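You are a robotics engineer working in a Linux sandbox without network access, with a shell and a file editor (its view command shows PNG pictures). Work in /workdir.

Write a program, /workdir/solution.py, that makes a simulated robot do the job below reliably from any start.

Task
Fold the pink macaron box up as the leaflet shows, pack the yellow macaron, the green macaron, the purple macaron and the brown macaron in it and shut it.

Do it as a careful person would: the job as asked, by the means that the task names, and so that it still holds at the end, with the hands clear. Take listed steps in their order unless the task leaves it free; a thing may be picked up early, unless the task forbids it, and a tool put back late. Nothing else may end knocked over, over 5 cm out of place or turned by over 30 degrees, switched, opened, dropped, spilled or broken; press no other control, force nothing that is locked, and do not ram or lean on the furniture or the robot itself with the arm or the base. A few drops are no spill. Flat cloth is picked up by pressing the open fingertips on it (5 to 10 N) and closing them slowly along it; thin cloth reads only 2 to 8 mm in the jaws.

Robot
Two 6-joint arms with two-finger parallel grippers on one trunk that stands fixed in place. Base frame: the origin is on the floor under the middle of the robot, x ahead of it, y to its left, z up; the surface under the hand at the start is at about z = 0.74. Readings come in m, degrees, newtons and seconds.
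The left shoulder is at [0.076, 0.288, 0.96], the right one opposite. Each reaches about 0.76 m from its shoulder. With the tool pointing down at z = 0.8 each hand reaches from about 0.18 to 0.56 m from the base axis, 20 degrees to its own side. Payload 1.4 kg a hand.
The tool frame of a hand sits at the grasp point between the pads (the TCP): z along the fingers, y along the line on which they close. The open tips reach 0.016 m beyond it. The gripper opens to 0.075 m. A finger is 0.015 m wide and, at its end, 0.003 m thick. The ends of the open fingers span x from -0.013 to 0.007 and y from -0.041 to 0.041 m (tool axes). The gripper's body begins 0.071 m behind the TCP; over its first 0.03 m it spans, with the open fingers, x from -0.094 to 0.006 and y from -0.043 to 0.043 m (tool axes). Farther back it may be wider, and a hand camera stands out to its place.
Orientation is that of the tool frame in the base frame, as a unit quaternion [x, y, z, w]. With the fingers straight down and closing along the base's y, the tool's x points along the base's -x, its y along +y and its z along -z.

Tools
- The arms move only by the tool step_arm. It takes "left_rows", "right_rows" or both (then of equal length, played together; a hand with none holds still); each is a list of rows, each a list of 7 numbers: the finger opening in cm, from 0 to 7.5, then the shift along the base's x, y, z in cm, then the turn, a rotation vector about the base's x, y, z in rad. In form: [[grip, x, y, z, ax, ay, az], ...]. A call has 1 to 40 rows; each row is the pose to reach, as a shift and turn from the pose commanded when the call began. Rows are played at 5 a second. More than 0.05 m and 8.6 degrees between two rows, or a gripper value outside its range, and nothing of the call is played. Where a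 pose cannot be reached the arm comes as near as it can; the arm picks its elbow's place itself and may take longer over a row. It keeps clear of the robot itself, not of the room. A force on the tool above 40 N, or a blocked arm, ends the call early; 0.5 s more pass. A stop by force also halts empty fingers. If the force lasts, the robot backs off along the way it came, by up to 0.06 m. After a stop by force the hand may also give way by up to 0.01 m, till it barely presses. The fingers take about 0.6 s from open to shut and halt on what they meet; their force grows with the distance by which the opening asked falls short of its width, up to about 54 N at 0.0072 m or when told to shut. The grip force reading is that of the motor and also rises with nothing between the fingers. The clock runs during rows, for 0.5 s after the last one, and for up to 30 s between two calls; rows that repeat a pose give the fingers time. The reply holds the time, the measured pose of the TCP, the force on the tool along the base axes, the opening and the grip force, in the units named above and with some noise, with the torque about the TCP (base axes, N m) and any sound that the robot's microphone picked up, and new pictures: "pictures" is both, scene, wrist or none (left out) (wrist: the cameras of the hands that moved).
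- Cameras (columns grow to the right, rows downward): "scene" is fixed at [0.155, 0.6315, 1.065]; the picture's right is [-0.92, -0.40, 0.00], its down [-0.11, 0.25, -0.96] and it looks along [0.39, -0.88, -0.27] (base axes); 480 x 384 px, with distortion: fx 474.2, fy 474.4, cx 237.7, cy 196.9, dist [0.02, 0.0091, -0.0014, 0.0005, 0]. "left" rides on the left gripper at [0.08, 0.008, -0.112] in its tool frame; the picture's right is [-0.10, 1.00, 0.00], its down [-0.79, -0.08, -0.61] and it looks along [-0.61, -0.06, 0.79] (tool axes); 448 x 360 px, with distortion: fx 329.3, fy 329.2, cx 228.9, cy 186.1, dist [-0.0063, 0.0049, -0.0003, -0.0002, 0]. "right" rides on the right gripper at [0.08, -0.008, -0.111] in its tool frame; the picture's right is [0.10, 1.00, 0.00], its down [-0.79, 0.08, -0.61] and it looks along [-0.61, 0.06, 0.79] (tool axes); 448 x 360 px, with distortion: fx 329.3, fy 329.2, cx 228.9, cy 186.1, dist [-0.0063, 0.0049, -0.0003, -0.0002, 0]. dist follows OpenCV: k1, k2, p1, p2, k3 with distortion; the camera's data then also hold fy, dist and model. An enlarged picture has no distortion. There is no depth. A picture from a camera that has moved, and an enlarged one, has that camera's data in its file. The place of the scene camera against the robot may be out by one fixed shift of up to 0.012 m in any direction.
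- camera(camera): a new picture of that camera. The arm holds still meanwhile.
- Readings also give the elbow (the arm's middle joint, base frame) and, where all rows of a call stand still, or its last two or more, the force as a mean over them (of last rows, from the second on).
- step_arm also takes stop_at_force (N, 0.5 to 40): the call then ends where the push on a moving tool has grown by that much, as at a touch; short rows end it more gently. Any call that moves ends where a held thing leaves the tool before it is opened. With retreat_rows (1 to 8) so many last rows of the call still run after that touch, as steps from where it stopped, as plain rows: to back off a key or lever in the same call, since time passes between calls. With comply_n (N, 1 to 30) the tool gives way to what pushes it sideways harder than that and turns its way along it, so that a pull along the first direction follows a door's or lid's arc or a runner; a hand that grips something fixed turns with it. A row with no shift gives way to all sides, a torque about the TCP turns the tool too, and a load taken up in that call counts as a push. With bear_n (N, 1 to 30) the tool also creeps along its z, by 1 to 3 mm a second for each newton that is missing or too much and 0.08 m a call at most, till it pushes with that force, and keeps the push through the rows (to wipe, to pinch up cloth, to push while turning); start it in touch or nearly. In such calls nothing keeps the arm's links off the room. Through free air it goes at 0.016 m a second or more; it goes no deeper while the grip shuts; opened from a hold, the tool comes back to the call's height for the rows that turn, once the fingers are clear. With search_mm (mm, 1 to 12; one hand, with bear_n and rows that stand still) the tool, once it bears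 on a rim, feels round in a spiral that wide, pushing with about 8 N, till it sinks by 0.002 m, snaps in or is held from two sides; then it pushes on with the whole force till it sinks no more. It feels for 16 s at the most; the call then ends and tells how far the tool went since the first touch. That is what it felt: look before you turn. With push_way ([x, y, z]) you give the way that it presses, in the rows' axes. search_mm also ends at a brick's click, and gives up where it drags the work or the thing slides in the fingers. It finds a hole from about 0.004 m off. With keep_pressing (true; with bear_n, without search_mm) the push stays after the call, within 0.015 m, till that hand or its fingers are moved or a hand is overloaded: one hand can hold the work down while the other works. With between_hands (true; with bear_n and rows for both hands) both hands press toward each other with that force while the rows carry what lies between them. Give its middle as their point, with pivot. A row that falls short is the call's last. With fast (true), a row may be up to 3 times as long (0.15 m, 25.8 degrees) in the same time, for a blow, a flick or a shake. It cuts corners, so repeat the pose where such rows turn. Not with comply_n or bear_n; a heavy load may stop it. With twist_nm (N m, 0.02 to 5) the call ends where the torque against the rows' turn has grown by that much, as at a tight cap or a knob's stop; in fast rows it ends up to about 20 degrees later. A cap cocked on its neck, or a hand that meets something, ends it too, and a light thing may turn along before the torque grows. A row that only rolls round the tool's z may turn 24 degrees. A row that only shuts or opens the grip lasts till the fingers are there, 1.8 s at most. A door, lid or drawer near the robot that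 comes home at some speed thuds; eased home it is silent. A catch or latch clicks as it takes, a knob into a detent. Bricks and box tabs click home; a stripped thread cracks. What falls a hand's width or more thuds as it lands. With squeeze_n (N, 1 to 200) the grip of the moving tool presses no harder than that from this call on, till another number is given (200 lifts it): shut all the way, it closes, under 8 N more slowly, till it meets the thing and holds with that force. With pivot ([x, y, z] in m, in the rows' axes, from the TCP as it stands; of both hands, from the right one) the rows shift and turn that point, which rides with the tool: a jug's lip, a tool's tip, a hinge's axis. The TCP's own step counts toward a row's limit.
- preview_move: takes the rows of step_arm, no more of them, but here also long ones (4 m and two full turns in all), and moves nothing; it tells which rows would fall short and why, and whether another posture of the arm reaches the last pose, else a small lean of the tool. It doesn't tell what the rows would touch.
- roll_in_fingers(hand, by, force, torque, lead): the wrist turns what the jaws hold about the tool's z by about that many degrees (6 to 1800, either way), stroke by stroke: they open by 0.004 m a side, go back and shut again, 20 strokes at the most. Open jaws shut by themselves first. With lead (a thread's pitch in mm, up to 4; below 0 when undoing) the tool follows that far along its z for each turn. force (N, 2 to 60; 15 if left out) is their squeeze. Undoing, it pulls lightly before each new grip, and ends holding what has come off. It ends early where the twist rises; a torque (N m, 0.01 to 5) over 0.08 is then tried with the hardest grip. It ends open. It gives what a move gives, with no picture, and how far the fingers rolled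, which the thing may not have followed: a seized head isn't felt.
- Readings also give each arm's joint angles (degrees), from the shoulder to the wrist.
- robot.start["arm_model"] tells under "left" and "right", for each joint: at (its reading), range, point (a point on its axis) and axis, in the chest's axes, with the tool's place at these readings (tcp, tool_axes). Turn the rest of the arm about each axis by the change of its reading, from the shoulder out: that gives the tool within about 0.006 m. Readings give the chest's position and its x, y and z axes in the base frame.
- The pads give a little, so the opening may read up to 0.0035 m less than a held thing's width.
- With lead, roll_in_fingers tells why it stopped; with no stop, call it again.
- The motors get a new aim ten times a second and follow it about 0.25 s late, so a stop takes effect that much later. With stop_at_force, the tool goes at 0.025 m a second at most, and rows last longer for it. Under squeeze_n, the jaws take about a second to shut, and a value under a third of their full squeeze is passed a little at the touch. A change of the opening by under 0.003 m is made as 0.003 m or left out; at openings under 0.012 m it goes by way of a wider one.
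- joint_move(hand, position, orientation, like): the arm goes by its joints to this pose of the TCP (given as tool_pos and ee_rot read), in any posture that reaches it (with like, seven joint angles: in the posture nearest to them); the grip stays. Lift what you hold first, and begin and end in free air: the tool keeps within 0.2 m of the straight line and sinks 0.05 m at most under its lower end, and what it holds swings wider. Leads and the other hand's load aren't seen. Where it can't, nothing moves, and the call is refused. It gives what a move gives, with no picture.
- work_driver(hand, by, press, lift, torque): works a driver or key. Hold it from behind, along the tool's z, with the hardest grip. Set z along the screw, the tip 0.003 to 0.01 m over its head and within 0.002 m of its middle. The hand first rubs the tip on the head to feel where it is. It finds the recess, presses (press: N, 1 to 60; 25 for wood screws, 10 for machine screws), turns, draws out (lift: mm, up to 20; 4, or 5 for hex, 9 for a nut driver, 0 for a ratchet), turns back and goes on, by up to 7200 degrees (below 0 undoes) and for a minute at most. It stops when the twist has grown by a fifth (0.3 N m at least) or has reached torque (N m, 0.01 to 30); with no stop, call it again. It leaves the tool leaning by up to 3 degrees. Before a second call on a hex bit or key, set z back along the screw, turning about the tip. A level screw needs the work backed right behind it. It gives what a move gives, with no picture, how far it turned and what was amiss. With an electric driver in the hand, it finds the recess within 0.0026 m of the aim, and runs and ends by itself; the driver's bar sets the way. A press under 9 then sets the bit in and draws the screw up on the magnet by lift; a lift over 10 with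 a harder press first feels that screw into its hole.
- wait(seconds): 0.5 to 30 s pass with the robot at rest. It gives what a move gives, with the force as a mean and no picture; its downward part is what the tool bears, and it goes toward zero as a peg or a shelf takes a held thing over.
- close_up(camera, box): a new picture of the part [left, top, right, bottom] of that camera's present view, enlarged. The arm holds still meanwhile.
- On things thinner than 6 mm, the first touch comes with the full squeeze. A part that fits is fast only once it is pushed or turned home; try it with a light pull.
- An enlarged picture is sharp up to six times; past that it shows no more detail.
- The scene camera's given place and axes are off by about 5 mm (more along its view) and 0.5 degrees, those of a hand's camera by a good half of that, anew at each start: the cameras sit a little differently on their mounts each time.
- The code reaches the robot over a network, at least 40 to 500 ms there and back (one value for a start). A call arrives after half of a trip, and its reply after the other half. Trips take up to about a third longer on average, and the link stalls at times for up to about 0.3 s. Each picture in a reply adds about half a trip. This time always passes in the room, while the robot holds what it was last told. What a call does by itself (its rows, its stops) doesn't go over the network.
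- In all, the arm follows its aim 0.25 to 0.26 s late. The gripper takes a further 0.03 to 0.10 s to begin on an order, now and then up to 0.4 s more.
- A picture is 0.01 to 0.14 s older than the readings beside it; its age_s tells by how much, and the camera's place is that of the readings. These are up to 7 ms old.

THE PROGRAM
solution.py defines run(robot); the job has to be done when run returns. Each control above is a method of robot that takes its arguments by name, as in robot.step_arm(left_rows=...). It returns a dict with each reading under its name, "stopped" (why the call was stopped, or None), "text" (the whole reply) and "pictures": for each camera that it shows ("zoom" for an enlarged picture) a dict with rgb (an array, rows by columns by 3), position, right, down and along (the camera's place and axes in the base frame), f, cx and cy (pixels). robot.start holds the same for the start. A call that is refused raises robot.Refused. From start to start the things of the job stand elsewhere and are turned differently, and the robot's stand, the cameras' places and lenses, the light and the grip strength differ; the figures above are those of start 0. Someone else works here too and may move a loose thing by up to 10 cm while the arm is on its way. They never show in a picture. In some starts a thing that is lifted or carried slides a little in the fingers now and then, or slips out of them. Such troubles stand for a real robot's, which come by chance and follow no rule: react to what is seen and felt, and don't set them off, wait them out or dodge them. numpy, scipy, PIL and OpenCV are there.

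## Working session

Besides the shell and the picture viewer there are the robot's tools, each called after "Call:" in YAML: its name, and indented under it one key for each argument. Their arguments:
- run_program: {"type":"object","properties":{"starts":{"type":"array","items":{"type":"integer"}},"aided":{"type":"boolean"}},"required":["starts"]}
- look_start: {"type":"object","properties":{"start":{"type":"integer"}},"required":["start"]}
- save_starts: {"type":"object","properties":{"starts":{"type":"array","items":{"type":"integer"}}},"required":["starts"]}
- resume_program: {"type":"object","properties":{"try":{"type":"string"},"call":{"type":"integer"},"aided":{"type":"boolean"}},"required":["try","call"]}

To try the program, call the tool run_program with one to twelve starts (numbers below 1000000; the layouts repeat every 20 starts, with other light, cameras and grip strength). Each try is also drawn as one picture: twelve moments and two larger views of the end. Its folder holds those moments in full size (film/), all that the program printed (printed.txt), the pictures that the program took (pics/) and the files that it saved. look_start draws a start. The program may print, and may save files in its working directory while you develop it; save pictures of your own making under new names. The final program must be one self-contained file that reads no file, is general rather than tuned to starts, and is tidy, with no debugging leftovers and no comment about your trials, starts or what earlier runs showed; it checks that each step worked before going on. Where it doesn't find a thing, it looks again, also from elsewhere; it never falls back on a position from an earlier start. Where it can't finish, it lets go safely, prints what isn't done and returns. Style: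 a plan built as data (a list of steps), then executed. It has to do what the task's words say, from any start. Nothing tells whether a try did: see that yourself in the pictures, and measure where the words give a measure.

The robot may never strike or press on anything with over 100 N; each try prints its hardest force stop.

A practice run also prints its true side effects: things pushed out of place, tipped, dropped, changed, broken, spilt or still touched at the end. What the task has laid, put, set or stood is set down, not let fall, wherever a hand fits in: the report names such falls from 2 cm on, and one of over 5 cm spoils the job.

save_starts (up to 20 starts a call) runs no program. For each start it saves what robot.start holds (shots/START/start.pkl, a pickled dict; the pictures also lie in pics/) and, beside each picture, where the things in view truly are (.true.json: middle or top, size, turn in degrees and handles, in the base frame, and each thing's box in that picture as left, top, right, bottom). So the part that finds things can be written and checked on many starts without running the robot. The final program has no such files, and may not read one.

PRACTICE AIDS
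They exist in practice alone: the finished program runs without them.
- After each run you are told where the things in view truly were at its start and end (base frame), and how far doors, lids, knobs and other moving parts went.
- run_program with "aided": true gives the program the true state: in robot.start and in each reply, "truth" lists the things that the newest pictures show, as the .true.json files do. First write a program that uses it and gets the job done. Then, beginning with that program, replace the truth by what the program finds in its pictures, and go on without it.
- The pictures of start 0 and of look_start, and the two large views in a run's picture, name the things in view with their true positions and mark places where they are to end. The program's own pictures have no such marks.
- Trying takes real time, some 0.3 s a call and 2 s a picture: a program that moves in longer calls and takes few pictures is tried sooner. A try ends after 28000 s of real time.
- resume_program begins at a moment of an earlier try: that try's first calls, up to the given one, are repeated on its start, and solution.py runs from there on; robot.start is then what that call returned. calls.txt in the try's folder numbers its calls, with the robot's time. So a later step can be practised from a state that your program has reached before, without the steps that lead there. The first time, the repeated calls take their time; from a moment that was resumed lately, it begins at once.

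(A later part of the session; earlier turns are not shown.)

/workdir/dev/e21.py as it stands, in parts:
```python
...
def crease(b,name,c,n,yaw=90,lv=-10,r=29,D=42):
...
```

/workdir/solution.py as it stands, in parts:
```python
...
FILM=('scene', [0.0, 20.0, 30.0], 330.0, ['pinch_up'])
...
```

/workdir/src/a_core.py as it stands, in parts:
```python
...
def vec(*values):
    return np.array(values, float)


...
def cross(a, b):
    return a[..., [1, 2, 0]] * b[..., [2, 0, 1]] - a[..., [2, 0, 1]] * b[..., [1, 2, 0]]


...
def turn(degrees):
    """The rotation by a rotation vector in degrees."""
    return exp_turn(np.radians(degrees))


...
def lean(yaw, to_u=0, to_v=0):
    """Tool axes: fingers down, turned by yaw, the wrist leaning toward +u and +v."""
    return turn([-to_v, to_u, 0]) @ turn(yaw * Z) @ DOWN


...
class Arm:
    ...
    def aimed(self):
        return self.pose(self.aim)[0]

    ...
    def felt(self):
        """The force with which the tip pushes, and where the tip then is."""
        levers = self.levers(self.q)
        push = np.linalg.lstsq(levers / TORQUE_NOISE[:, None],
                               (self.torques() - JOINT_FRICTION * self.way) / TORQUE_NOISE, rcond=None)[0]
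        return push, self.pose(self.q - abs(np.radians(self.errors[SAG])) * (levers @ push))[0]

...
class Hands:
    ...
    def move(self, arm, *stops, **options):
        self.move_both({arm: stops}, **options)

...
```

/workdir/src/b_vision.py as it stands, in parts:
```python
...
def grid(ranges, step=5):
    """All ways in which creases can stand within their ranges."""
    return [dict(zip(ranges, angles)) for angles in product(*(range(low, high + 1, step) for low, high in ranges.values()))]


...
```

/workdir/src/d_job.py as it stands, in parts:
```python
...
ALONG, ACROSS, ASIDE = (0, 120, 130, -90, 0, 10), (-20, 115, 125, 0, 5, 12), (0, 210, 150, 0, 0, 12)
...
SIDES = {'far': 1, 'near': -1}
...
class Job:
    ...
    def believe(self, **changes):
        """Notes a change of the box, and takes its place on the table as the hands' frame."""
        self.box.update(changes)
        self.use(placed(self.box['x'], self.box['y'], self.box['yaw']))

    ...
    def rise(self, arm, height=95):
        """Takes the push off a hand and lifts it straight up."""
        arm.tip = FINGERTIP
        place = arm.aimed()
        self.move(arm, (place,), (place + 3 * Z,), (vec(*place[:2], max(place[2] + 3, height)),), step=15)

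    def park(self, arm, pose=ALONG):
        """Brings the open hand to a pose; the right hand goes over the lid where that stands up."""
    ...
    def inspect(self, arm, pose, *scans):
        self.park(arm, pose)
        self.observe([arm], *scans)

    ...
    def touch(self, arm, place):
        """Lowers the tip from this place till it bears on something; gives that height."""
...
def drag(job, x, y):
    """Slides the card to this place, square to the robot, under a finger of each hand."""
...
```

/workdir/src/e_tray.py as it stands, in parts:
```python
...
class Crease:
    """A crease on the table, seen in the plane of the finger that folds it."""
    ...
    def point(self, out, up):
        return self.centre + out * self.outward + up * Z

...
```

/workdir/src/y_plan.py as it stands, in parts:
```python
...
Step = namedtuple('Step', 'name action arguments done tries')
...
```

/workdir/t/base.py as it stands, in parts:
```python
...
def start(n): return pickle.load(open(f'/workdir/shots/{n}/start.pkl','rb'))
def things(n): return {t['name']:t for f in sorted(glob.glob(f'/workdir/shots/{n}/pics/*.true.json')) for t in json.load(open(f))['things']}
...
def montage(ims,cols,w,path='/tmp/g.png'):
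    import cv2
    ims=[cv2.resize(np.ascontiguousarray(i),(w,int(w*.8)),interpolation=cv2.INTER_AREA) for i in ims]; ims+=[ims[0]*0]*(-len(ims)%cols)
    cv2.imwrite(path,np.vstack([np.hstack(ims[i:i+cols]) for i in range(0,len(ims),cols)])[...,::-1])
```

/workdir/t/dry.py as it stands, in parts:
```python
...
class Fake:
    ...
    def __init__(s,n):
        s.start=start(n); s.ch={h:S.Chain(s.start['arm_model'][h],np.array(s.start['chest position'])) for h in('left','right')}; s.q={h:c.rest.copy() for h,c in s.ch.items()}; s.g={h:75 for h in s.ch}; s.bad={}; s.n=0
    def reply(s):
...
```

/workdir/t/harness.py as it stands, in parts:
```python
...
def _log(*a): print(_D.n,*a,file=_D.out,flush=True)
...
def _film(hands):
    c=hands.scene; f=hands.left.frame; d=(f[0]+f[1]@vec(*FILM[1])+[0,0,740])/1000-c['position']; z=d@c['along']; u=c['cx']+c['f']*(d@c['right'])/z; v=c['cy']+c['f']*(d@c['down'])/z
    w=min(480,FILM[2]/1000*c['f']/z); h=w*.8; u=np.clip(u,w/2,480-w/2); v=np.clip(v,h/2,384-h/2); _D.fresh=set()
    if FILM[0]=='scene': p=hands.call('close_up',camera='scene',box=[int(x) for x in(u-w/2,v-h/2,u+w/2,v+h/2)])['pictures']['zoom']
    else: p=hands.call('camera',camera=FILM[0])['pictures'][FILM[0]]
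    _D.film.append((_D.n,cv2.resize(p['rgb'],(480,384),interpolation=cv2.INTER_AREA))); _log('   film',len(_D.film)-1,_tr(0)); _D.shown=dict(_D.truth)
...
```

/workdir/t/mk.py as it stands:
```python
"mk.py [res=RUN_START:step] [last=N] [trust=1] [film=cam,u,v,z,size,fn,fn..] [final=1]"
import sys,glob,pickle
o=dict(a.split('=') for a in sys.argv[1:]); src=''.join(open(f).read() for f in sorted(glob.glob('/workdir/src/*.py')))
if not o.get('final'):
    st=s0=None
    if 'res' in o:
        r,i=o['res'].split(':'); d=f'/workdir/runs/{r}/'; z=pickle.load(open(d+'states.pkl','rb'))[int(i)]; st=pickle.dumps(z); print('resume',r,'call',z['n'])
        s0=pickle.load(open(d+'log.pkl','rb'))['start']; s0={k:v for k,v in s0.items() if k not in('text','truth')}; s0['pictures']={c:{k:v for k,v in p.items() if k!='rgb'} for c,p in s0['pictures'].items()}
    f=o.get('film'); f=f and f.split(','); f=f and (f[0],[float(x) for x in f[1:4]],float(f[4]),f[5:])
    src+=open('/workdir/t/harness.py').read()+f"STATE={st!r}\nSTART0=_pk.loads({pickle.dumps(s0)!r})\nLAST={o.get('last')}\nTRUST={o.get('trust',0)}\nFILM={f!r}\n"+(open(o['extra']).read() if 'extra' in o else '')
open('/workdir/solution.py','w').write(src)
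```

Call:
resume_program:
  try: "076_start42"
  call: 44
  aided: true

```text
start 42: the program ran to its end; ended at 237 s after 143 calls; force stops 0; side effects: none; picture: runs/080_start42/film.png
truly, at the start (base frame, m): pink macaron box middle [0.332, -0.008, 0.741], turned -173.0 degrees; macaron middle [0.535, 0.101, 0.757], turned 91.0 degrees; pink macaron box inside top [0.332, -0.009, 0.743], turned -173.0 degrees; macaron middle [0.537, 0.021, 0.757], turned 131.0 degrees; macaron middle [0.538, -0.059, 0.757], turned 171.0 degrees; macaron middle [0.54, -0.139, 0.757], turned -149.0 degrees; pink macaron box back wall middle [0.343, -0.108, 0.741], turned to -0.0 degrees (shut 90.0, open 0.0); pink macaron box inner wall middle [0.314, 0.146, 0.741], turned to 0.0 degrees (shut 90.0, open 0.0); pink macaron box right back ear middle [0.249, -0.118, 0.741], turned to 0.0 degrees (shut 90.0, open 0.0); pink macaron box wall top middle [0.317, 0.12, 0.741], turned to -0.0 degrees (shut 90.0, open 0.0); pink macaron box left front ear middle [0.415, 0.105, 0.741], turned to -0.0 degrees (shut 90.0, open 0.0); pink macaron box front wall middle [0.32, 0.092, 0.741], turned to -0.0 degrees (shut 90.0, open 0.0); pink macaron box right side middle [0.237, -0.019, 0.741], turned to -0.0 degrees (shut 90.0, open 0.0); pink macaron box lid middle [0.355, -0.203, 0.741], turned to 0.0 degrees (shut 90.0, open 0.0); pink macaron box right lid wing middle [0.27, -0.216, 0.741], turned to 0.0 degrees (shut 90.0, open 0.0); pink macaron box left back ear middle [0.438, -0.096, 0.741], turned to 0.0 degrees (shut 90.0, open 0.0)
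truly, at the end (base frame, m): pink macaron box middle [0.325, 0.014, 0.742], turned -180.0 degrees; macaron middle [0.535, 0.101, 0.757], turned 91.0 degrees; pink macaron box inside top [0.325, 0.012, 0.743], turned -180.0 degrees; macaron middle [0.537, 0.021, 0.757], turned 131.0 degrees; macaron middle [0.538, -0.059, 0.757], turned 171.0 degrees; macaron middle [0.54, -0.139, 0.757], turned -149.0 degrees; pink macaron box inner wall middle [0.325, 0.168, 0.749], turned to 16.6 degrees (shut 90.0, open 0.0); pink macaron box wall top middle [0.325, 0.142, 0.742], turned to 0.5 degrees (shut 90.0, open 0.0); pink macaron box front wall middle [0.325, 0.115, 0.742], turned to -0.2 degrees (shut 90.0, open 0.0); pink macaron box right front ear middle [0.229, 0.116, 0.742], turned to 0.0 degrees (shut 90.0, open 0.0); pink macaron box lid middle [0.325, -0.182, 0.741], turned to -0.0 degrees (shut 90.0, open 0.0); pink macaron box left front ear middle [0.42, 0.117, 0.745], turned to 0.0 degrees (shut 90.0, open 0.0); pink macaron box lid flap middle [0.326, -0.273, 0.742], turned to 0.2 degrees (shut 90.0, open 0.0); pink macaron box left lid wing middle [0.411, -0.185, 0.742], turned to 0.2 degrees (shut 90.0, open 0.0); pink macaron box right lid wing middle [0.24, -0.185, 0.742], turned to 0.1 degrees (shut 90.0, open 0.0); pink macaron box back wall middle [0.325, -0.087, 0.741], turned to 0.0 degrees (shut 90.0, open 0.0)
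truly, parts that move: pink macaron box back wall turns from 90 (shut) to 0 (open) degrees: -0 at the start, -0 to 0.2 on the way, 0 at the end; pink macaron box inner wall turns from 90 (shut) to 0 (open) degrees: 0 at the start, 0 to 39.6 on the way, 16.6 at the end; pink macaron box right back ear turns from 90 (shut) to 0 (open) degrees: 0 at the start, 0 to 0.3 on the way, 0.3 at the end; pink macaron box wall top turns from 90 (shut) to 0 (open) degrees: -0 at the start, -0 to 9.3 on the way, 0.5 at the end; pink macaron box left front ear turns from 90 (shut) to 0 (open) degrees: -0 at the start, -0 to -0 on the way, 0 at the end; pink macaron box front wall turns from 90 (shut) to 0 (open) degrees: -0 at the start, -0.3 to 0.2 on the way, -0.2 at the end; pink macaron box right side turns from 90 (shut) to 0 (open) degrees: -0 at the start, -0 to 4.2 on the way, 1.1 at the end; pink macaron box lid turns from 90 (shut) to 0 (open) degrees: 0 at the start, 0 to 0 on the way, -0 at the end
 | x=325 y=14 inn=17 nea~1 far~7
```

```bash
cd /workdir/t; ./lf 080 pinch_up | sed -n '/OBS/,$p'
```

```text
70 OBS 0 427 0.93 x=337(328) y=17(16) yaw=2(0) 0s
74 r aim [93.5 -10 30 ] off [-1.7 -1 -0.7] felt [0 -1 0] w74.8 g0 T0.4 film 0 x=328 y=16
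76 r aim [93.5 -10 12 ] off [-1.4 -0.9 -1.1] felt [-0 -1 -0] w74.8 g0 T0.7 film 1 
82 r aim [93.5 -10 2 ] off [-1 -0.4 2.3] felt [1 1 -26] ff [0 0 -18] w74.5 g0 T12.0 film 2  M [0.3, -1.07, 0.06]
84 r aim [93.5 -10 2 ] off [1 1.7 1.7] felt [-0 -0 -24] ff [0 0 -18] w60.9 g15 T11.4 film 3 x=336 y=17 M [0.25, 0.35, 0.12]
86 r aim [61.7 -7.7 3.3] off [2.9 0.8 2.6] felt [-3 0 -22] ff [0 0 -20] w60.9 g14 T10.6 film 4 far=3 M [0.24, 0.64, 0.06] [38 58 70 46 75 -55]
88 r aim [61.7 -7.7 3.7] off [2.5 0.6 2.3] felt [-2 0 -23] ff [0 0 -20] w60.6 g15 T10.5 film 5 far=7 M [0.23, 0.66, 0.1] [39 55 75 42 77 -54]
90 r aim [61.7 -7.7 4.2] off [3.5 0.1 1.8] felt [-2 -0 -21] ff [0 0 -20] w60.3 g15 T9.7 film 6 far=12 M [0.17, 0.71, 0.14] [40 52 81 36 80 -54]
92 r aim [61.7 -7.7 4.3] off [2.8 -0.4 1.1] felt [0 0 -20] ff [0 0 -20] w57.7 g11 T9.1 film 7 far=19 M [0.14, 0.65, 0.14] [41 49 87 29 84 -54]
94 r aim [61.7 -7.7 4.4] off [7.3 -1.2 -0.7] felt [-2 1 -16] ff [0 0 -20] w49.9 g9 T7.3 film 8 far=25 M [0.15, 0.41, -0.02] [43 46 95 19 89 -54]
96 r aim [61.7 -7.7 3.7] off [9 -0.6 -1.1] felt [-3 -1 -14] ff [0 0 -20] w43.8 g0 T6.6 film 9 x=334 far=7 M [0.13, 0.16, 0.03] [44 44 102 10 93 -55]
98 r aim [61.7 -7.7 2.6] off [9.3 -1.4 -0.2] felt [-4 -0 -14] ff [0 0 -20] w43.8 g0 T6.8 film 10  M [0.12, 0.14, 0.06] [46 43 106 4 96 -56]
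100 r aim [61.7 -7.7 1.6] off [6.8 -1.7 1.6] felt [1 2 -28] ff [0 0 -20] w44.1 g0 T11.4 film 11 
102 r aim [61.7 -7.7 1.6] off [19.5 -3.1 3.9] felt [-0 3 -27] ff [0 0 -20] w74.2 g0 T11.4 film 12 
104 r aim [61.7 -7.7 91.6] off [0.6 -1.6 0.2] felt [0 1 2] w75.1 g0 T-1.5 film 13 x=328 y=18 yaw=1
108 OBS 1 187 0.96 x=339(328) y=19(18) yaw=2(1) far=8 0s
108 == 2 near t=145
112 r aim [-93.5 -10 30 ] off [-1.7 -1.4 -0.5] felt [-0 -1 -1] w75.1 g0 T0.9 film 14 
114 r aim [-93.5 -10 12 ] off [-1.9 -2.2 0.5] felt [1 1 -1] w75.1 g0 T0.5 film 15 
122 r aim [-93.5 -10 1.9] off [-0.9 -4.1 0.9] felt [3 4 -23] ff [0 0 -18] w74.5 g0 T6.1 film 16 x=329 M [0.27, -0.9, 0.01]
124 r aim [-93.5 -10 1.9] off [0.3 -2.3 1.3] felt [1 1 -23] ff [0 0 -18] w69.3 g15 T6.8 film 17 x=326 M [0.24, -1.57, 0.06]
126 r aim [-56 -12.7 3.4] off [3.4 -1 0.6] felt [2 1 -27] ff [0 0 -20] w62.3 g16 T8.9 film 18 x=325 M [0.31, -1.02, 0.02] [56 33 117 21 80 -38]
128 r aim [-56 -12.7 4.5] off [2.8 -0.8 0.2] felt [2 1 -26] ff [0 0 -20] w62.3 g14 T8.4 film 19 x=326 nea=4 M [0.3, -1.13, -0.07] [55 34 115 24 77 -38]
130 r aim [-56 -12.7 5.6] off [7.4 0.8 -1.8] felt [-0 0 -19] ff [0 0 -20] w46.7 g0 T6.2 film 20 x=325 nea=1 M [0.2, -0.58, -0.05] [53 35 111 28 74 -40]
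132 r aim [-56 -12.7 5.4] off [6.2 0.8 -2.8] felt [1 1 -17] ff [0 0 -20] w46.7 g0 T5.5 film 21  M [0.18, -0.61, -0.07] [51 38 107 33 70 -41]
134 r aim [-56 -12.7 4.9] off [5.4 2.6 -2.8] felt [1 0 -20] ff [0 0 -20] w46.4 g0 T6.4 film 22  M [0.18, -0.62, 0.0] [49 41 101 40 65 -43]
136 r aim [-56 -12.7 4.9] off [5 2.5 -3.7] felt [0 0 -18] ff [0 0 -20] w46.4 g0 T5.5 film 23  M [0.2, -0.53, -0.05] [47 45 94 48 61 -46]
138 r aim [-56 -12.7 4.5] off [5.3 2.8 -4.2] felt [-0 0 -17] ff [0 0 -20] w46.1 g0 T5.5 film 24  M [0.18, -0.52, -0.04] [45 48 90 53 58 -48]
140 r aim [-56 -12.7 4 ] off [9.4 2.7 -0.8] felt [-4 -1 -14] ff [0 0 -20] w46.7 g0 T6.1 film 25 
142 r aim [-56 -12.7 4 ] off [-4.1 1.5 1.3] felt [-0 0 -20] ff [0 0 -20] w73.9 g0 T7.7 film 26 
144 r aim [-56 -12.7 94 ] off [0.7 0 2.7] felt [1 1 0] w74.5 g0 T-0.6 film 27 x=326
148 OBS 2 187 0.96 x=337(326) y=20(18) yaw=2(1) nea=0 0s
148 == 3 front t=190
152 l aim [0 150 30] off [0 -0.1 -0 ] felt [1 -0 -0] w74.8 g0 T0.4 film 28 
154 l aim [0 150 12] off [-1.1 0.2 1.1] felt [-1 1 -1] w74.8 g0 T1.0 film 29 
161 l aim [-0 150 0.5] off [-1.6 0.7 0.2] felt [0 -1 -23] ff [0 0 -18] w74.8 g0 T6.6 film 30  M [0.45, 0.07, -0.01]
163 l aim [-0 150 0.5] off [-1.5 -1.1 0.3] felt [1 -0 -24] ff [0 0 -18] w60.0 g15 T7.0 film 31 y=25 rid=1 M [-0.21, -0.06, -0.03]
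165 l aim [-1.5 116.6 1.8] off [-1.1 0.1 0.6] felt [0 -3 -26] ff [0 0 -20] w59.7 g15 T6.9 film 32 inn=1 rid=2 M [-0.8, -0.01, 0.03] [24 25 131 14 94 27]
167 l aim [-1.5 116.6 2.8] off [-0.8 1.1 -0.2] felt [0 -3 -23] ff [0 0 -20] w59.7 g16 T6.1 film 33 inn=4 rid=4 M [-0.66, -0.03, 0.03] [26 25 129 17 97 29]
169 l aim [-1.5 116.6 3.2] off [1.9 -0.3 -0.7] felt [-2 1 -22] ff [0 0 -20] w58.3 g14 T6.4 film 34 inn=7 rid=6 M [-0.62, 0.02, 0.0] [28 26 127 21 101 31]
171 l aim [-1.5 116.6 3.5] off [-0.5 5.5 -1.9] felt [-1 -2 -17] ff [0 0 -20] w51.9 g9 T4.5 film 35 inn=9 rid=9 M [-0.44, -0.01, -0.03] [31 28 123 25 106 33]
173 l aim [-1.5 116.6 3.1] off [-2.7 8.7 -2.3] felt [1 -2 -18] ff [0 0 -20] w48.1 g14 T4.3 film 36 inn=16 rid=8 M [-0.48, -0.06, 0.03] [34 31 119 31 111 35]
175 l aim [-1.5 116.6 2.8] off [-3.8 10.2 -1.7] felt [1 -3 -15] ff [0 0 -20] w47.6 g12 T3.2 film 37 inn=22 rid=9 M [-0.34, -0.04, 0.0] [36 35 114 37 115 39]
177 l aim [-1.5 116.6 2 ] off [-2.8 11.1 -0.2] felt [0 -6 -12] ff [0 0 -20] w46.7 g7 T2.0 film 38 inn=40 M [-0.12, 0.1, -0.03] [43 47 99 56 126 49]
179 l aim [-1.5 116.6 0.7] off [2 5.3 0 ] felt [-2 2 -16] ff [0 0 -20] w47.3 g10 T5.5 film 39 inn=22 rid=1
181 l aim [-1.5 116.6 0.7] off [-0.7 19.2 4.7] felt [-1 -1 -23] ff [0 0 -20] w73.9 g0 T6.9 film 40 inn=17
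183 l aim [-1.5 116.6 90.7] off [1.9 0.6 1.9] felt [-0 0 1] w75.1 g0 T-0.6 film 41 x=325 y=14
187 OBS 3 127 0.98 x=333(325) y=16(14) yaw=2(0) rid=21(0) 0s
187 END x=325 y=14 inn=17 nea~1 far~7
```

```bash
cd /workdir/t; ./lg 076_start48 "touch\|drag" | sed -n '/^151 OBS/,/^206 OBS/p' | cut -c1-110 | sed 's/ w7.*//' | tail -n +8;  ./lg 076_start43 "touch\|drag" | sed -n '/^100 /,/^117 OBS/p' | cut -c1-110| sed 's/ w7.*//'
```

```text
164 pry r aim [118.5 -32 3.3] off [4.8 0.4 -0.9] felt [-7 -1 1] ff [-3 0 0]
165 pry r aim [118.5 -32 3.7] off [0.8 -1.6 -2.4] felt [-3 0 3] ff [-3 0 0]
166 pry r aim [118.5 -32 0.6] off [-1.7 -1.9 -1.4] felt [1 2 -2] ff [-3 0 0]
167 pry r aim [118.5 -32 -0.6] off [3.4 -0.1 1.9] felt [-11 2 -13] ff [-16 0 -3]
167 pry l aim [-8.8 24.4 5.3] off [0.5 -2.4 2.6] felt [3 0 -21] ff [7.2 0 -29 ] w0.0 g40 T7.1
168 pry r aim [110.8 -32 25.8] off [3.8 -6.6 -11.9] felt [-14 -1 4] ff [-13.4 0 -4.8]
169 pry r aim [128.5 -32 3.4] off [0.5 0.1 0.7] felt [1 -1 -1]
169 pry l aim [-8.8 24.4 5.3] off [-9.5 -1.8 0.4] felt [2 -0 -24] ff [0 0 -29] w0.0 g40 T8.5
170 fold_side r aim [123.5 -32 1.9] off [-0.4 -0.5 -1.1] felt [-7 -3 3]
171 fold_side r aim [117 -32 1.9] off [3 0.8 0.1] felt [-8 -1 1] ff [-4.8 0 0 ]
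172 fold_side r aim [96.8 -32 28.9] off [7.1 -0 -0.8] felt [-9 -1 4] ff [-6.4 0 1 ]
173 track r aim [82.8 -32 37.3] off [-5.6 1.6 -1.3] felt [-3 -2 2] ff [-4.8 0 1.3]
174 track r aim [74.2 -33.3 40 ] off [-19.9 -6.3 -6.6] felt [-0 -0 3] ff [-5 0 -0.4]
175 track r aim [73.6 -27.2 41.5] off [-23.9 -9 -8.8] felt [6 3 -1] ff [-4.5 0 -2.1]
176 track r aim [69.7 -23.9 38.4] off [-16.4 -5.2 -8 ] felt [-2 -2 1] ff [-3.9 0 -3.5]
177 track r aim [59.2 -26.2 32.5] off [-18.7 -7.5 -10.4] felt [-4 -2 3] ff [-4.2 0 -5.7]
178 track r aim [56.8 -24.8 29.5] off [-24.7 -11.6 -14.8] felt [3 2 0] ff [-3.6 0 -7.1]
179 track r aim [59.7 -21.3 25.4] off [-20.9 -11.8 -12.5] felt [4 3 -1] ff [-2.7 0 -7.5]
180 track r aim [57.2 -20.4 24.1] off [-12.9 -8.1 -10.4] felt [-5 -2 3] ff [-2.5 0 -7.6]
181 fold_side r aim [83.5 -32 79.4] off [0.7 0.1 0.3] felt [1 -0 1]
184 OBS 5 124 0.79 x=351(345) y=16(14) yaw=-4(-5) far=30(21) 0s
184 -- try 3
185 reach_table r aim [126.5 -32 25 ] off [-1.2 -0.8 -1.1] felt [0 -0 -1]
192 fold_side r aim [123.5 -32 1.8] off [-1.2 -1.1 -0.6] felt [1 1 1]
193 fold_side r aim [117 -32 1.8] off [-0.8 -0.1 -0.9] felt [-5 -1 2] ff [-4.8 0 0 ]
194 fold_side r aim [96.8 -32 28.7] off [1.4 0.2 -2.4] felt [-9 -3 5] ff [-6.4 0 1 ]
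195 track r aim [82.8 -32 37.1] off [-0.1 0.3 -2.9] felt [-9 -2 6] ff [-4.8 0 1.3]
196 track r aim [69.7 -32.2 41.1] off [4.8 -0.4 -2.6] felt [-9 -2 5] ff [-5 0 -0.4]
197 track r aim [53 -31.7 38.5] off [5.7 -1.6 -1.9] felt [-8 -1 4] ff [-4.5 0 -2.1]
198 track r aim [41.9 -30.7 32.1] off [6.3 -1.7 -1.8] felt [-7 -1 -0] ff [-3.9 0 -3.5]
199 track r aim [35.5 -30.4 26.2] off [10 -3.1 2.1] felt [-7 0 -5] ff [-4.2 0 -5.7]
200 track r aim [29.1 -29.2 18.1] off [12.3 -4.5 4.3] felt [-3 5 -18] ff [-3.6 0 -7.1]
201 track r aim [27.1 -29.2 14 ] off [11.6 -3.7 2.6] felt [-3 3 -13] ff [-2.7 0 -7.5]
202 track r aim [24.7 -28.5 11.7] off [14.6 -3.5 4 ] felt [-4 3 -16] ff [-2.5 0 -7.6]
203 fold_side r aim [83.5 -32 79.3] off [1.4 -0.2 -0.5] felt [-1 0 2]
206 OBS 6 151 0.76 x=351(344) y=16(14) yaw=-4(-5) ffe=-33(-38) fbe=-35(-38) 0s
100 pry r aim [118.5 -32 -1.4] off [1.4 1.5 1.5] felt [-8 2 -9] ff [-16 0 -3]
100 pry l aim [-8.5 25.7 6.1] off [-3.7 -4.4 3 ] felt [4 -1 -24] ff [7.2 0 -29 ] w0.0 g36 T7.8
101 pry r aim [110.8 -32 25 ] off [0 -7.7 -10.5] felt [-14 -1 4] ff [-13.4 0 -4.8]
102 pry r aim [128.5 -32 2.6] off [-0.9 -0.1 -0.1] felt [0 -0 -1]
102 pry l aim [-8.5 25.7 6.1] off [-13.6 -4.4 1.2] felt [1 -0 -24] ff [0 0 -29] w0.0 g36 T8.4
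103 fold_side r aim [123.5 -32 1.1] off [0.8 -0.6 -0.3] felt [-7 -3 3]
104 fold_side r aim [117 -32 1.1] off [3.1 0.9 0.8] felt [-8 -2 1] ff [-4.8 0 0 ]
105 fold_side r aim [96.8 -32 28 ] off [8.7 0.4 -2.1] felt [-10 -3 4] ff [-6.4 0 1 ]
106 track r aim [82.8 -32 36.4] off [12 1.1 1.7] felt [-10 -2 3] ff [-4.8 0 1.3]
107 track r aim [60.1 -32.9 36.8] off [9.3 3.9 2.9] felt [-8 -2 0] ff [-5 0 -0.4]
108 track r aim [47.5 -35.3 32.7] off [10.6 6.3 3.3] felt [-7 -3 -0] ff [-4.5 0 -2.1]
109 track r aim [36.9 -37.7 26.2] off [7.8 8.3 2.5] felt [-6 -3 -1] ff [-3.9 0 -3.5]
110 track r aim [33.3 -39.8 21 ] off [3.1 7.6 2.1] felt [-2 -1 -1] ff [-4.2 0 -5.7]
111 track r aim [34.1 -39.7 16.5] off [5.9 9.9 3.6] felt [-2 0 -13] ff [-3.6 0 -7.1]
112 track r aim [30.7 -41.5 11.2] off [8.7 11.8 6.6] felt [-2 2 -16] ff [-2.7 0 -7.5]
113 track r aim [27.7 -43.4 7.3] off [11 14.1 9.6] felt [-1 1 -18] ff [-2.5 0 -7.6]
114 fold_side r aim [83.5 -32 78.6] off [0.4 -0.7 -0 ] felt [0 0 2]
117 OBS 2 152 0.81 x=348(352) y=18(17) yaw=-8(-8) far=83(82) ffe=-10(-9) fbe=-8(-9) 1s
```

```bash
cd /workdir/t; python3 - <<'E'
from base import *
for n in (1,16,7,15,17,18):
    T=things(n)
    print(n,[(k[:22],(np.array(t['centre'])*1000).round().tolist(),(np.array(t.get('size',[0]))*1000).round().tolist(),round(t.get('yaw',0))) for k,t in T.items() if 'box ' not in k and ('plate' in k or 'leaf' in k or 'card' in k or 'sheet' in k or 'instr' in k)])
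print(list(things(1)))
import cv2
montage([start(n)['pictures'][c]['rgb'] for n in(1,16) for c in('scene','left','right')],3,460)
E
```

```text
1 []
16 [('long plate', [436.0, 57.0, 743.0], [320.0, 70.0, 6.0], -94)]
7 []
15 []
17 []
18 [('long plate', [487.0, 55.0, 743.0], [320.0, 70.0, 6.0], -92)]
['pink macaron box', 'macaron', 'pink macaron box inside', 'pink macaron box inner wall', 'pink macaron box wall top', 'pink macaron box front wall', 'pink macaron box left front ear', 'pink macaron box right front ear', 'pink macaron box left lid wing', 'pink macaron box left back ear', 'pink macaron box left side', 'pink macaron box lid', 'pink macaron box back wall']
```

View /tmp/g.png

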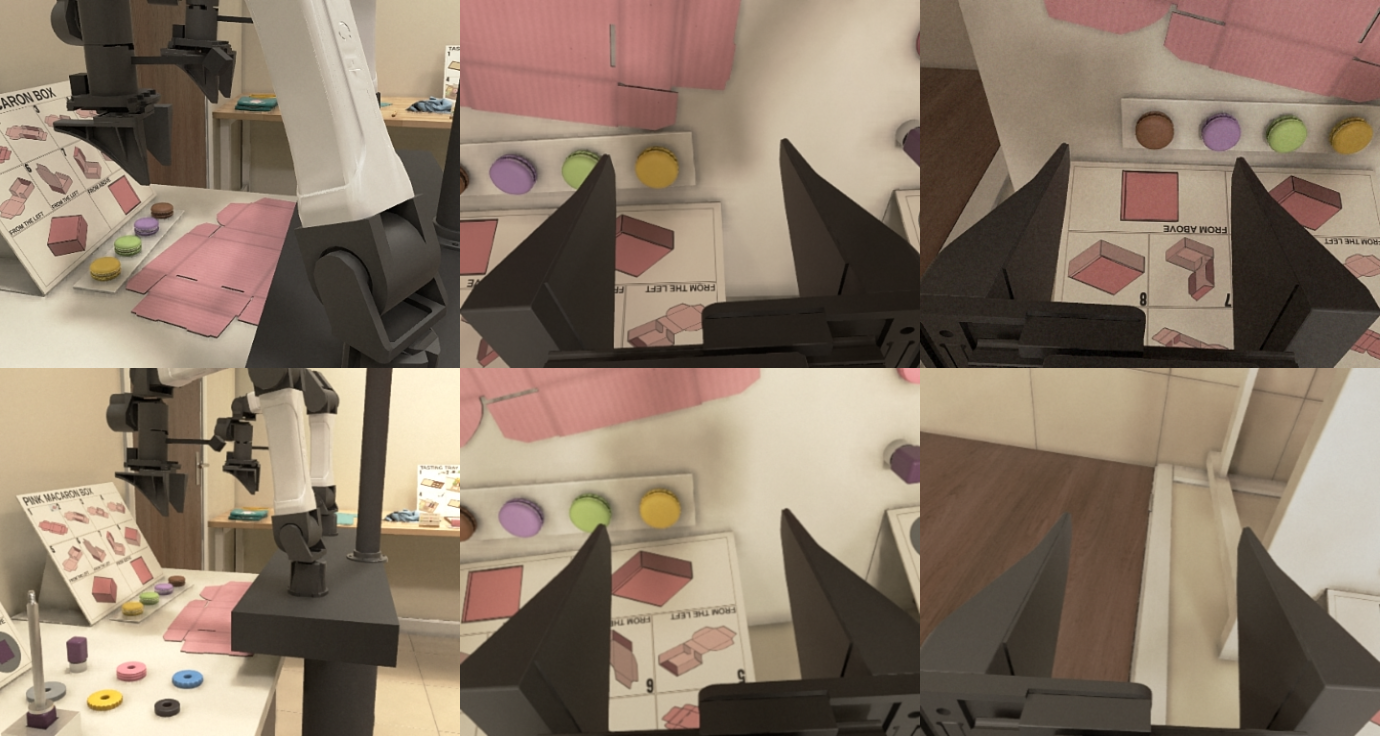

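```bash
cd /workdir/t; python3 - <<'E'
from base import *
import cv2
ims=[]
xs=np.arange(700,40,-3.); ys=np.arange(300,-540,-3.); Xg,Yg=np.meshgrid(xs,ys,indexing='ij'); P=np.stack([Xg,Yg,Xg*0+740],-1)/1000
for n in range(20):
    st=start(n); out=np.zeros(Xg.shape+(3,),'u1')
    for c in('scene','right'):
        p=st['pictures'][c]; d=P-np.array(p['position']); z=d@np.array(p['along']); u=p['cx']+p['f']*(d@np.array(p['right']))/z; v=p['cy']+p['f']*(d@np.array(p['down']))/z
        im=cv2.remap(p['rgb'],u.astype('f4'),v.astype('f4'),1); ok=(z>0)&(u>0)&(v>0)&(u<p['rgb'].shape[1]-1)&(v<(p['rgb'].shape[0]-1 if c=='scene' else 140)); out[ok]=im[ok]
    out=np.ascontiguousarray(np.clip(out*1.3,0,255).astype('u1'))
    for y in(-200,-300,-400): cv2.line(out,((300-y)//3,0),((300-y)//3,220),(0,255,255),1)
    cv2.putText(out,str(n),(3,20),0,.7,(255,255,0),2); ims.append(out)
montage(ims,5,280)
E
```

```text
(no output)
```

View /tmp/g.png

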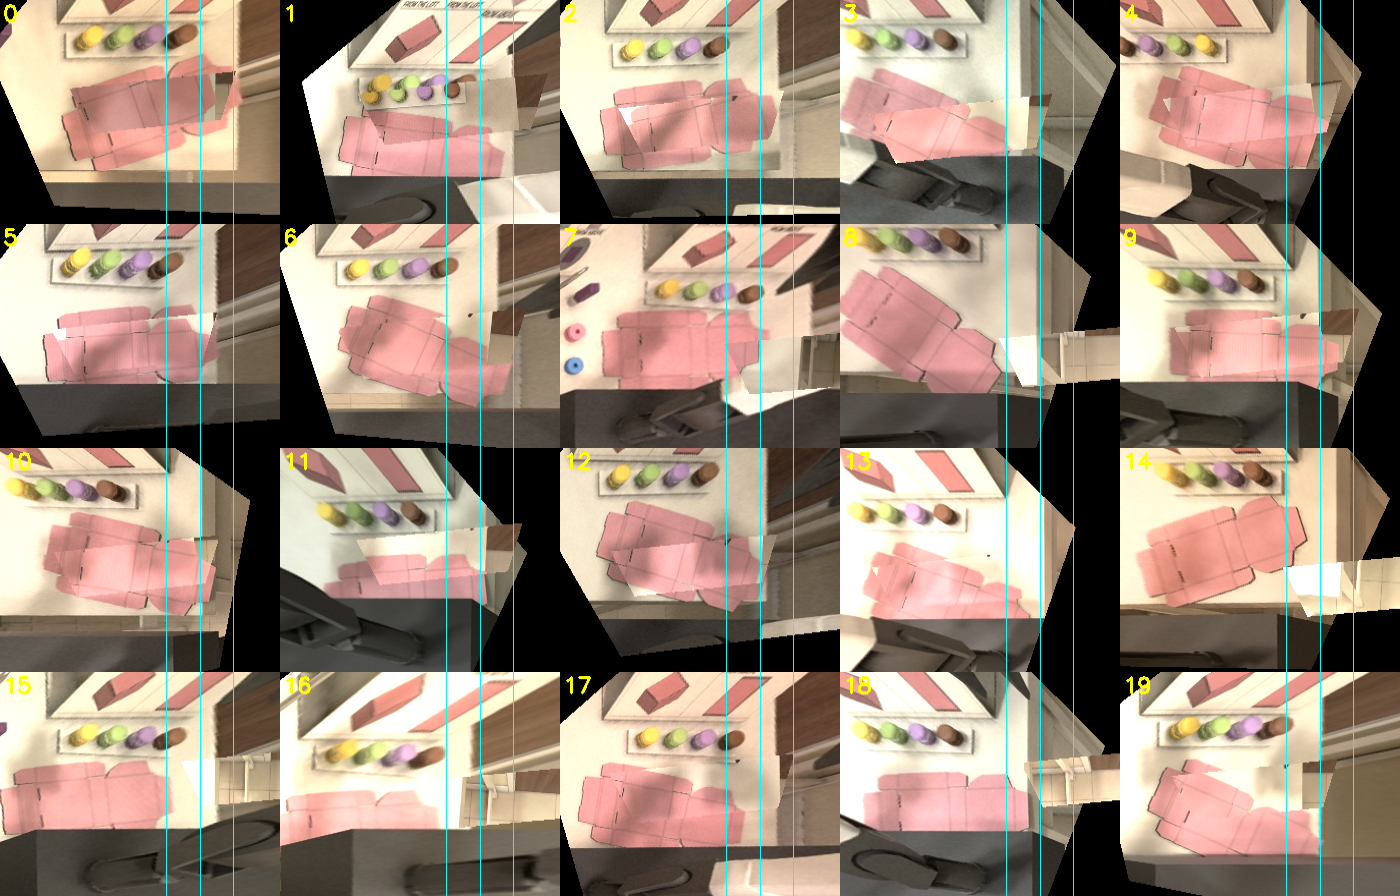

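```bash
cd /workdir/t; cat > /tmp/x1.py <<'E'

def pinch_up(job, arm, crease, width, upright, roll, N=26, Q=16):
    axis = cross(crease.outward, Z)
    spot, tilt = crease.point(width - 28, 0), -2.3
    def bear(tilt, force, opening=None):
        job.move(arm, (spot, turn(tilt * axis) @ upright, opening, -force * Z), angle=2)
        spot[2] += np.clip(-force - arm.felt()[0][2], -8, 8) / 7
    job.rise(arm)
    arm.tip = vec(5, 0, 16)
    job.move(arm, (spot + 85 * Z, turn(tilt * axis) @ upright, 75), (spot + 20 * Z,))
    spot[2] = job.touch(arm, spot + 5.5 * Z) + .7
    for _ in range(7):
        bear(tilt, 16)
        outward = arm.moment @ arm.frame[1] @ axis / max(arm.force[2], 8) * 1000
        _log('M %.1f %.0f'%(tilt,outward))
        if abs(outward + 5) < 18:
            break
        tilt += np.clip((outward + 5) / 35, -1, 1)
    job.move(arm, (spot, None, 45, -16 * Z), hold=6, squeeze_n=Q)
    arm.tip = vec(5, -(arm.width / 2 + 2) * np.sign(upright[:, 1] @ crease.outward), 16)
    spot = vec(*arm.felt()[1][:2], arm.aimed()[2] + 1)
    for a in range(0, roll + 1, 4):
        bear(tilt + a, N if a else 20, 35)
        if FILM: _film(job.hands)
        if arm.width < width - 2:
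            break
    job.move(arm, (spot, turn(tilt * axis + a * .5 * axis) @ upright, arm.width + 6, -8 * Z), angle=4, squeeze_n=200)
    job.move(arm, (spot + 3 * Z, None, 75), (spot + 90 * Z,), step=15)

def t_side(job, side):
    s = SIDES[side]
    if side == 'far':
        drag(job, min(335,job.plate-140), 20)
    elif job.box['x']<325:
        drag(job, 335, 20)
    job.park(job.left, ASIDE)
    pinch_up(job, job.right, Crease(71.5 * s, -10, (s, 0)), 48, lean(90, 0, -20), 32)
    job.believe(**{side: 15})
    job.inspect(job.right, ALONG, [{side: a} for a in range(0, 50, 5)])

def t_front(job):
    job.park(job.right, ASIDE)
    pinch_up(job, job.left, Crease(0, 124.6, (0, 1)), 51.5, lean(0,-12,0), 28)
    job.inspect(job.left, ACROSS, grid(dict(front=(0, 32), ridge=(0, 64)), 8))

def build_plan():
    ok = lambda job: True
    return [Step('survey', survey, (), ok, 1), Step('far', t_side, ('far',), ok, 1), Step('near', t_side, ('near',), ok, 1), Step('front', t_front, (), ok, 1)]
E
python3 mk.py extra=/tmp/x1.py film=scene,0,20,30,330,none
```

```text
(no output)
```

Call:
run_program:
  starts: [42,48,43]
  aided: true

```text
start 42: the program ran to its end; ended at 211 s after 147 calls; force stops 0; side effects: mac box is still touched; picture: runs/081_start42/film.png
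truly, at the start (base frame, m): pink macaron box middle [0.332, -0.008, 0.741], turned -173.0 degrees; macaron middle [0.535, 0.101, 0.757], turned 91.0 degrees; pink macaron box inside top [0.332, -0.009, 0.743], turned -173.0 degrees; macaron middle [0.537, 0.021, 0.757], turned 131.0 degrees; macaron middle [0.538, -0.059, 0.757], turned 171.0 degrees; macaron middle [0.54, -0.139, 0.757], turned -149.0 degrees; pink macaron box back wall middle [0.343, -0.108, 0.741], turned to -0.0 degrees (shut 90.0, open 0.0); pink macaron box inner wall middle [0.314, 0.146, 0.741], turned to 0.0 degrees (shut 90.0, open 0.0); pink macaron box right back ear middle [0.249, -0.118, 0.741], turned to 0.0 degrees (shut 90.0, open 0.0); pink macaron box wall top middle [0.317, 0.12, 0.741], turned to -0.0 degrees (shut 90.0, open 0.0); pink macaron box left front ear middle [0.415, 0.105, 0.741], turned to -0.0 degrees (shut 90.0, open 0.0); pink macaron box front wall middle [0.32, 0.092, 0.741], turned to -0.0 degrees (shut 90.0, open 0.0); pink macaron box right side middle [0.237, -0.019, 0.741], turned to -0.0 degrees (shut 90.0, open 0.0); pink macaron box lid middle [0.355, -0.203, 0.741], turned to 0.0 degrees (shut 90.0, open 0.0); pink macaron box right lid wing middle [0.27, -0.216, 0.741], turned to 0.0 degrees (shut 90.0, open 0.0); pink macaron box left back ear middle [0.438, -0.096, 0.741], turned to 0.0 degrees (shut 90.0, open 0.0)
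truly, at the end (base frame, m): pink macaron box middle [0.32, 0.02, 0.741], turned 179.0 degrees; macaron middle [0.535, 0.101, 0.757], turned 91.0 degrees; pink macaron box inside top [0.32, 0.019, 0.743], turned 179.0 degrees; macaron middle [0.537, 0.021, 0.757], turned 131.0 degrees; macaron middle [0.538, -0.059, 0.757], turned 171.0 degrees; macaron middle [0.54, -0.139, 0.757], turned -149.0 degrees; pink macaron box right side middle [0.225, 0.022, 0.741], turned to 0.1 degrees (shut 90.0, open 0.0); pink macaron box right back ear middle [0.224, -0.079, 0.741], turned to 0.1 degrees (shut 90.0, open 0.0); pink macaron box right front ear middle [0.226, 0.124, 0.742], turned to 0.2 degrees (shut 90.0, open 0.0); pink macaron box back wall middle [0.319, -0.081, 0.741], turned to 0.1 degrees (shut 90.0, open 0.0); pink macaron box front wall middle [0.322, 0.121, 0.742], turned to 0.3 degrees (shut 90.0, open 0.0); pink macaron box wall top middle [0.322, 0.148, 0.742], turned to -0.0 degrees (shut 90.0, open 0.0); pink macaron box inner wall middle [0.323, 0.175, 0.742], turned to -0.0 degrees (shut 90.0, open 0.0); pink macaron box left side middle [0.416, 0.019, 0.746], turned to 11.1 degrees (shut 90.0, open 0.0); pink macaron box right lid wing middle [0.232, -0.178, 0.742], turned to 0.1 degrees (shut 90.0, open 0.0); beaded ring middle [0.33, 0.345, 0.745], turned -90.0 degrees
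truly, parts that move: pink macaron box back wall turns from 90 (shut) to 0 (open) degrees: -0 at the start, -0 to 0.2 on the way, 0.1 at the end; pink macaron box inner wall turns from 90 (shut) to 0 (open) degrees: 0 at the start, 0 to 0 on the way, -0 at the end; pink macaron box right back ear turns from 90 (shut) to 0 (open) degrees: 0 at the start, 0 to 0.1 on the way, 0.1 at the end; pink macaron box wall top turns from 90 (shut) to 0 (open) degrees: -0 at the start, -0 to -0 on the way, -0 at the end; pink macaron box left front ear turns from 90 (shut) to 0 (open) degrees: -0 at the start, -0 to -0 on the way, 0 at the end; pink macaron box front wall turns from 90 (shut) to 0 (open) degrees: -0 at the start, -0 to 0.3 on the way, 0.3 at the end; pink macaron box right side turns from 90 (shut) to 0 (open) degrees: -0 at the start, -0 to 0.1 on the way, 0.1 at the end; pink macaron box lid turns from 90 (shut) to 0 (open) degrees: 0 at the start, 0 to 0 on the way, 0 at the end
near: a pose was out of reach
FAILED 2 near
 | x=325 y=19 yaw=-1 far~32

start 48: the program ran to its end; ended at 199 s after 123 calls; force stops 0; side effects: mac box is still touched; mac box right side is still touched; picture: runs/081_start48/film.png
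truly, at the start (base frame, m): pink macaron box middle [0.381, 0.069, 0.741], turned 146.0 degrees; macaron middle [0.595, 0.12, 0.757], turned 90.0 degrees; pink macaron box inside top [0.38, 0.067, 0.743], turned 146.0 degrees; macaron middle [0.595, 0.04, 0.757], turned 130.0 degrees; macaron middle [0.595, -0.04, 0.757], turned 170.0 degrees; macaron middle [0.595, -0.12, 0.757], turned -150.0 degrees; pink macaron box lid middle [0.27, -0.093, 0.741], turned to -0.0 degrees (shut 90.0, open 0.0); pink macaron box left lid wing middle [0.339, -0.144, 0.741], turned to 0.0 degrees (shut 90.0, open 0.0); pink macaron box back wall middle [0.324, -0.014, 0.741], turned to -0.0 degrees (shut 90.0, open 0.0); pink macaron box left back ear middle [0.403, -0.068, 0.741], turned to 0.0 degrees (shut 90.0, open 0.0); pink macaron box lid flap middle [0.219, -0.168, 0.741], turned to 0.0 degrees (shut 90.0, open 0.0); pink macaron box right lid wing middle [0.198, -0.048, 0.741], turned to 0.0 degrees (shut 90.0, open 0.0); pink macaron box right back ear middle [0.245, 0.04, 0.741], turned to 0.0 degrees (shut 90.0, open 0.0); pink macaron box right side middle [0.302, 0.123, 0.741], turned to -0.0 degrees (shut 90.0, open 0.0); pink macaron box right front ear middle [0.359, 0.207, 0.741], turned to -0.0 degrees (shut 90.0, open 0.0); pink macaron box left side middle [0.46, 0.015, 0.741], turned to -0.0 degrees (shut 90.0, open 0.0)
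truly, at the end (base frame, m): pink macaron box middle [0.324, 0.027, 0.741], turned 175.0 degrees; macaron middle [0.595, 0.12, 0.757], turned 90.0 degrees; pink macaron box inside top [0.324, 0.025, 0.743], turned 175.0 degrees; macaron middle [0.595, 0.04, 0.757], turned 130.0 degrees; macaron middle [0.595, -0.04, 0.757], turned 170.0 degrees; macaron middle [0.595, -0.12, 0.757], turned -150.0 degrees; pink macaron box right side middle [0.229, 0.035, 0.742], turned to 0.2 degrees (shut 90.0, open 0.0); pink macaron box right back ear middle [0.221, -0.065, 0.742], turned to 0.2 degrees (shut 90.0, open 0.0); pink macaron box right front ear middle [0.237, 0.137, 0.742], turned to 0.0 degrees (shut 90.0, open 0.0); pink macaron box back wall middle [0.316, -0.073, 0.741], turned to 0.1 degrees (shut 90.0, open 0.0); pink macaron box front wall middle [0.332, 0.128, 0.742], turned to -0.0 degrees (shut 90.0, open 0.0); pink macaron box wall top middle [0.335, 0.155, 0.742], turned to 0.0 degrees (shut 90.0, open 0.0); pink macaron box inner wall middle [0.337, 0.182, 0.742], turned to 0.0 degrees (shut 90.0, open 0.0); pink macaron box left side middle [0.419, 0.019, 0.745], turned to 7.9 degrees (shut 90.0, open 0.0); pink macaron box right lid wing middle [0.222, -0.164, 0.741], turned to -0.0 degrees (shut 90.0, open 0.0); pink macaron box left back ear middle [0.411, -0.081, 0.745], turned to 0.2 degrees (shut 90.0, open 0.0)
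truly, parts that move: pink macaron box lid turns from 90 (shut) to 0 (open) degrees: -0 at the start, -0.1 to -0 on the way, -0.1 at the end; pink macaron box left lid wing turns from 90 (shut) to 0 (open) degrees: 0 at the start, 0 to 0.4 on the way, 0.3 at the end; pink macaron box back wall turns from 90 (shut) to 0 (open) degrees: -0 at the start, -0 to 0.2 on the way, 0.1 at the end; pink macaron box left back ear turns from 90 (shut) to 0 (open) degrees: 0 at the start, 0 to 0.2 on the way, 0.2 at the end; pink macaron box lid flap turns from 90 (shut) to 0 (open) degrees: 0 at the start, 0 to 0.1 on the way, 0.1 at the end; pink macaron box right lid wing turns from 90 (shut) to 0 (open) degrees: 0 at the start, 0 to 0 on the way, -0 at the end; pink macaron box right back ear turns from 90 (shut) to 0 (open) degrees: 0 at the start, 0 to 0.2 on the way, 0.2 at the end; pink macaron box right side turns from 90 (shut) to 0 (open) degrees: -0 at the start, -0 to 0.3 on the way, 0.2 at the end
near: a pose was out of reach
FAILED 2 near
 | x=325 y=27 yaw=-5 far=8

start 43: the program ran to its end; ended at 324 s after 190 calls; force stops 0; side effects: none; picture: runs/081_start43/film.png
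truly, at the start (base frame, m): pink macaron box middle [0.322, 0.075, 0.741], turned 157.0 degrees; macaron middle [0.539, 0.169, 0.757], turned 90.0 degrees; pink macaron box inside top [0.321, 0.073, 0.743], turned 157.0 degrees; macaron middle [0.539, 0.089, 0.757], turned 130.0 degrees; macaron middle [0.538, 0.009, 0.757], turned 170.0 degrees; macaron middle [0.538, -0.071, 0.757], turned -150.0 degrees; pink macaron box back wall middle [0.282, -0.018, 0.741], turned to -0.0 degrees (shut 90.0, open 0.0); pink macaron box lid middle [0.244, -0.106, 0.741], turned to -0.0 degrees (shut 90.0, open 0.0); pink macaron box left back ear middle [0.37, -0.055, 0.741], turned to 0.0 degrees (shut 90.0, open 0.0); pink macaron box inner wall middle [0.383, 0.217, 0.741], turned to 0.0 degrees (shut 90.0, open 0.0); pink macaron box wall top middle [0.372, 0.192, 0.741], turned to -0.0 degrees (shut 90.0, open 0.0); pink macaron box left lid wing middle [0.322, -0.142, 0.741], turned to 0.0 degrees (shut 90.0, open 0.0); pink macaron box right back ear middle [0.195, 0.02, 0.741], turned to 0.0 degrees (shut 90.0, open 0.0); pink macaron box front wall middle [0.361, 0.167, 0.741], turned to -0.0 degrees (shut 90.0, open 0.0); pink macaron box right front ear middle [0.274, 0.206, 0.741], turned to -0.0 degrees (shut 90.0, open 0.0); pink macaron box lid flap middle [0.209, -0.189, 0.741], turned to 0.0 degrees (shut 90.0, open 0.0)
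truly, at the end (base frame, m): pink macaron box middle [0.341, 0.01, 0.742], turned 180.0 degrees; macaron middle [0.539, 0.169, 0.757], turned 90.0 degrees; pink macaron box inside top [0.341, 0.009, 0.743], turned 180.0 degrees; macaron middle [0.539, 0.089, 0.757], turned 130.0 degrees; macaron middle [0.538, 0.009, 0.757], turned 170.0 degrees; macaron middle [0.538, -0.071, 0.757], turned -150.0 degrees; pink macaron box wall top middle [0.341, 0.138, 0.742], turned to 0.9 degrees (shut 90.0, open 0.0); pink macaron box inner wall middle [0.341, 0.166, 0.742], turned to 0.0 degrees (shut 90.0, open 0.0); pink macaron box front wall middle [0.341, 0.111, 0.742], turned to -0.1 degrees (shut 90.0, open 0.0); pink macaron box right front ear middle [0.246, 0.113, 0.744], turned to 0.0 degrees (shut 90.0, open 0.0); pink macaron box lid middle [0.34, -0.186, 0.741], turned to -0.0 degrees (shut 90.0, open 0.0); pink macaron box left front ear middle [0.436, 0.113, 0.746], turned to 0.0 degrees (shut 90.0, open 0.0); pink macaron box lid flap middle [0.34, -0.277, 0.742], turned to 0.3 degrees (shut 90.0, open 0.0); pink macaron box right lid wing middle [0.255, -0.189, 0.742], turned to 0.2 degrees (shut 90.0, open 0.0); pink macaron box left lid wing middle [0.426, -0.189, 0.742], turned to 0.1 degrees (shut 90.0, open 0.0); pink macaron box back wall middle [0.341, -0.09, 0.741], turned to 0.0 degrees (shut 90.0, open 0.0)
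truly, parts that move: pink macaron box back wall turns from 90 (shut) to 0 (open) degrees: -0 at the start, -0 to 0.2 on the way, 0 at the end; pink macaron box lid turns from 90 (shut) to 0 (open) degrees: -0 at the start, -0.1 to -0 on the way, -0 at the end; pink macaron box left back ear turns from 90 (shut) to 0 (open) degrees: 0 at the start, 0 to 0.2 on the way, 0.1 at the end; pink macaron box inner wall turns from 90 (shut) to 0 (open) degrees: 0 at the start, -0.1 to 12.6 on the way, 0 at the end; pink macaron box wall top turns from 90 (shut) to 0 (open) degrees: -0 at the start, -0 to 8 on the way, 0.9 at the end; pink macaron box left lid wing turns from 90 (shut) to 0 (open) degrees: 0 at the start, 0 to 0.2 on the way, 0.1 at the end; pink macaron box right back ear turns from 90 (shut) to 0 (open) degrees: 0 at the start, 0 to 0.2 on the way, 0.2 at the end; pink macaron box front wall turns from 90 (shut) to 0 (open) degrees: -0 at the start, -0.3 to 0.1 on the way, -0.1 at the end
 | x=341 y=10 rid=1 nea~5 far~10
```

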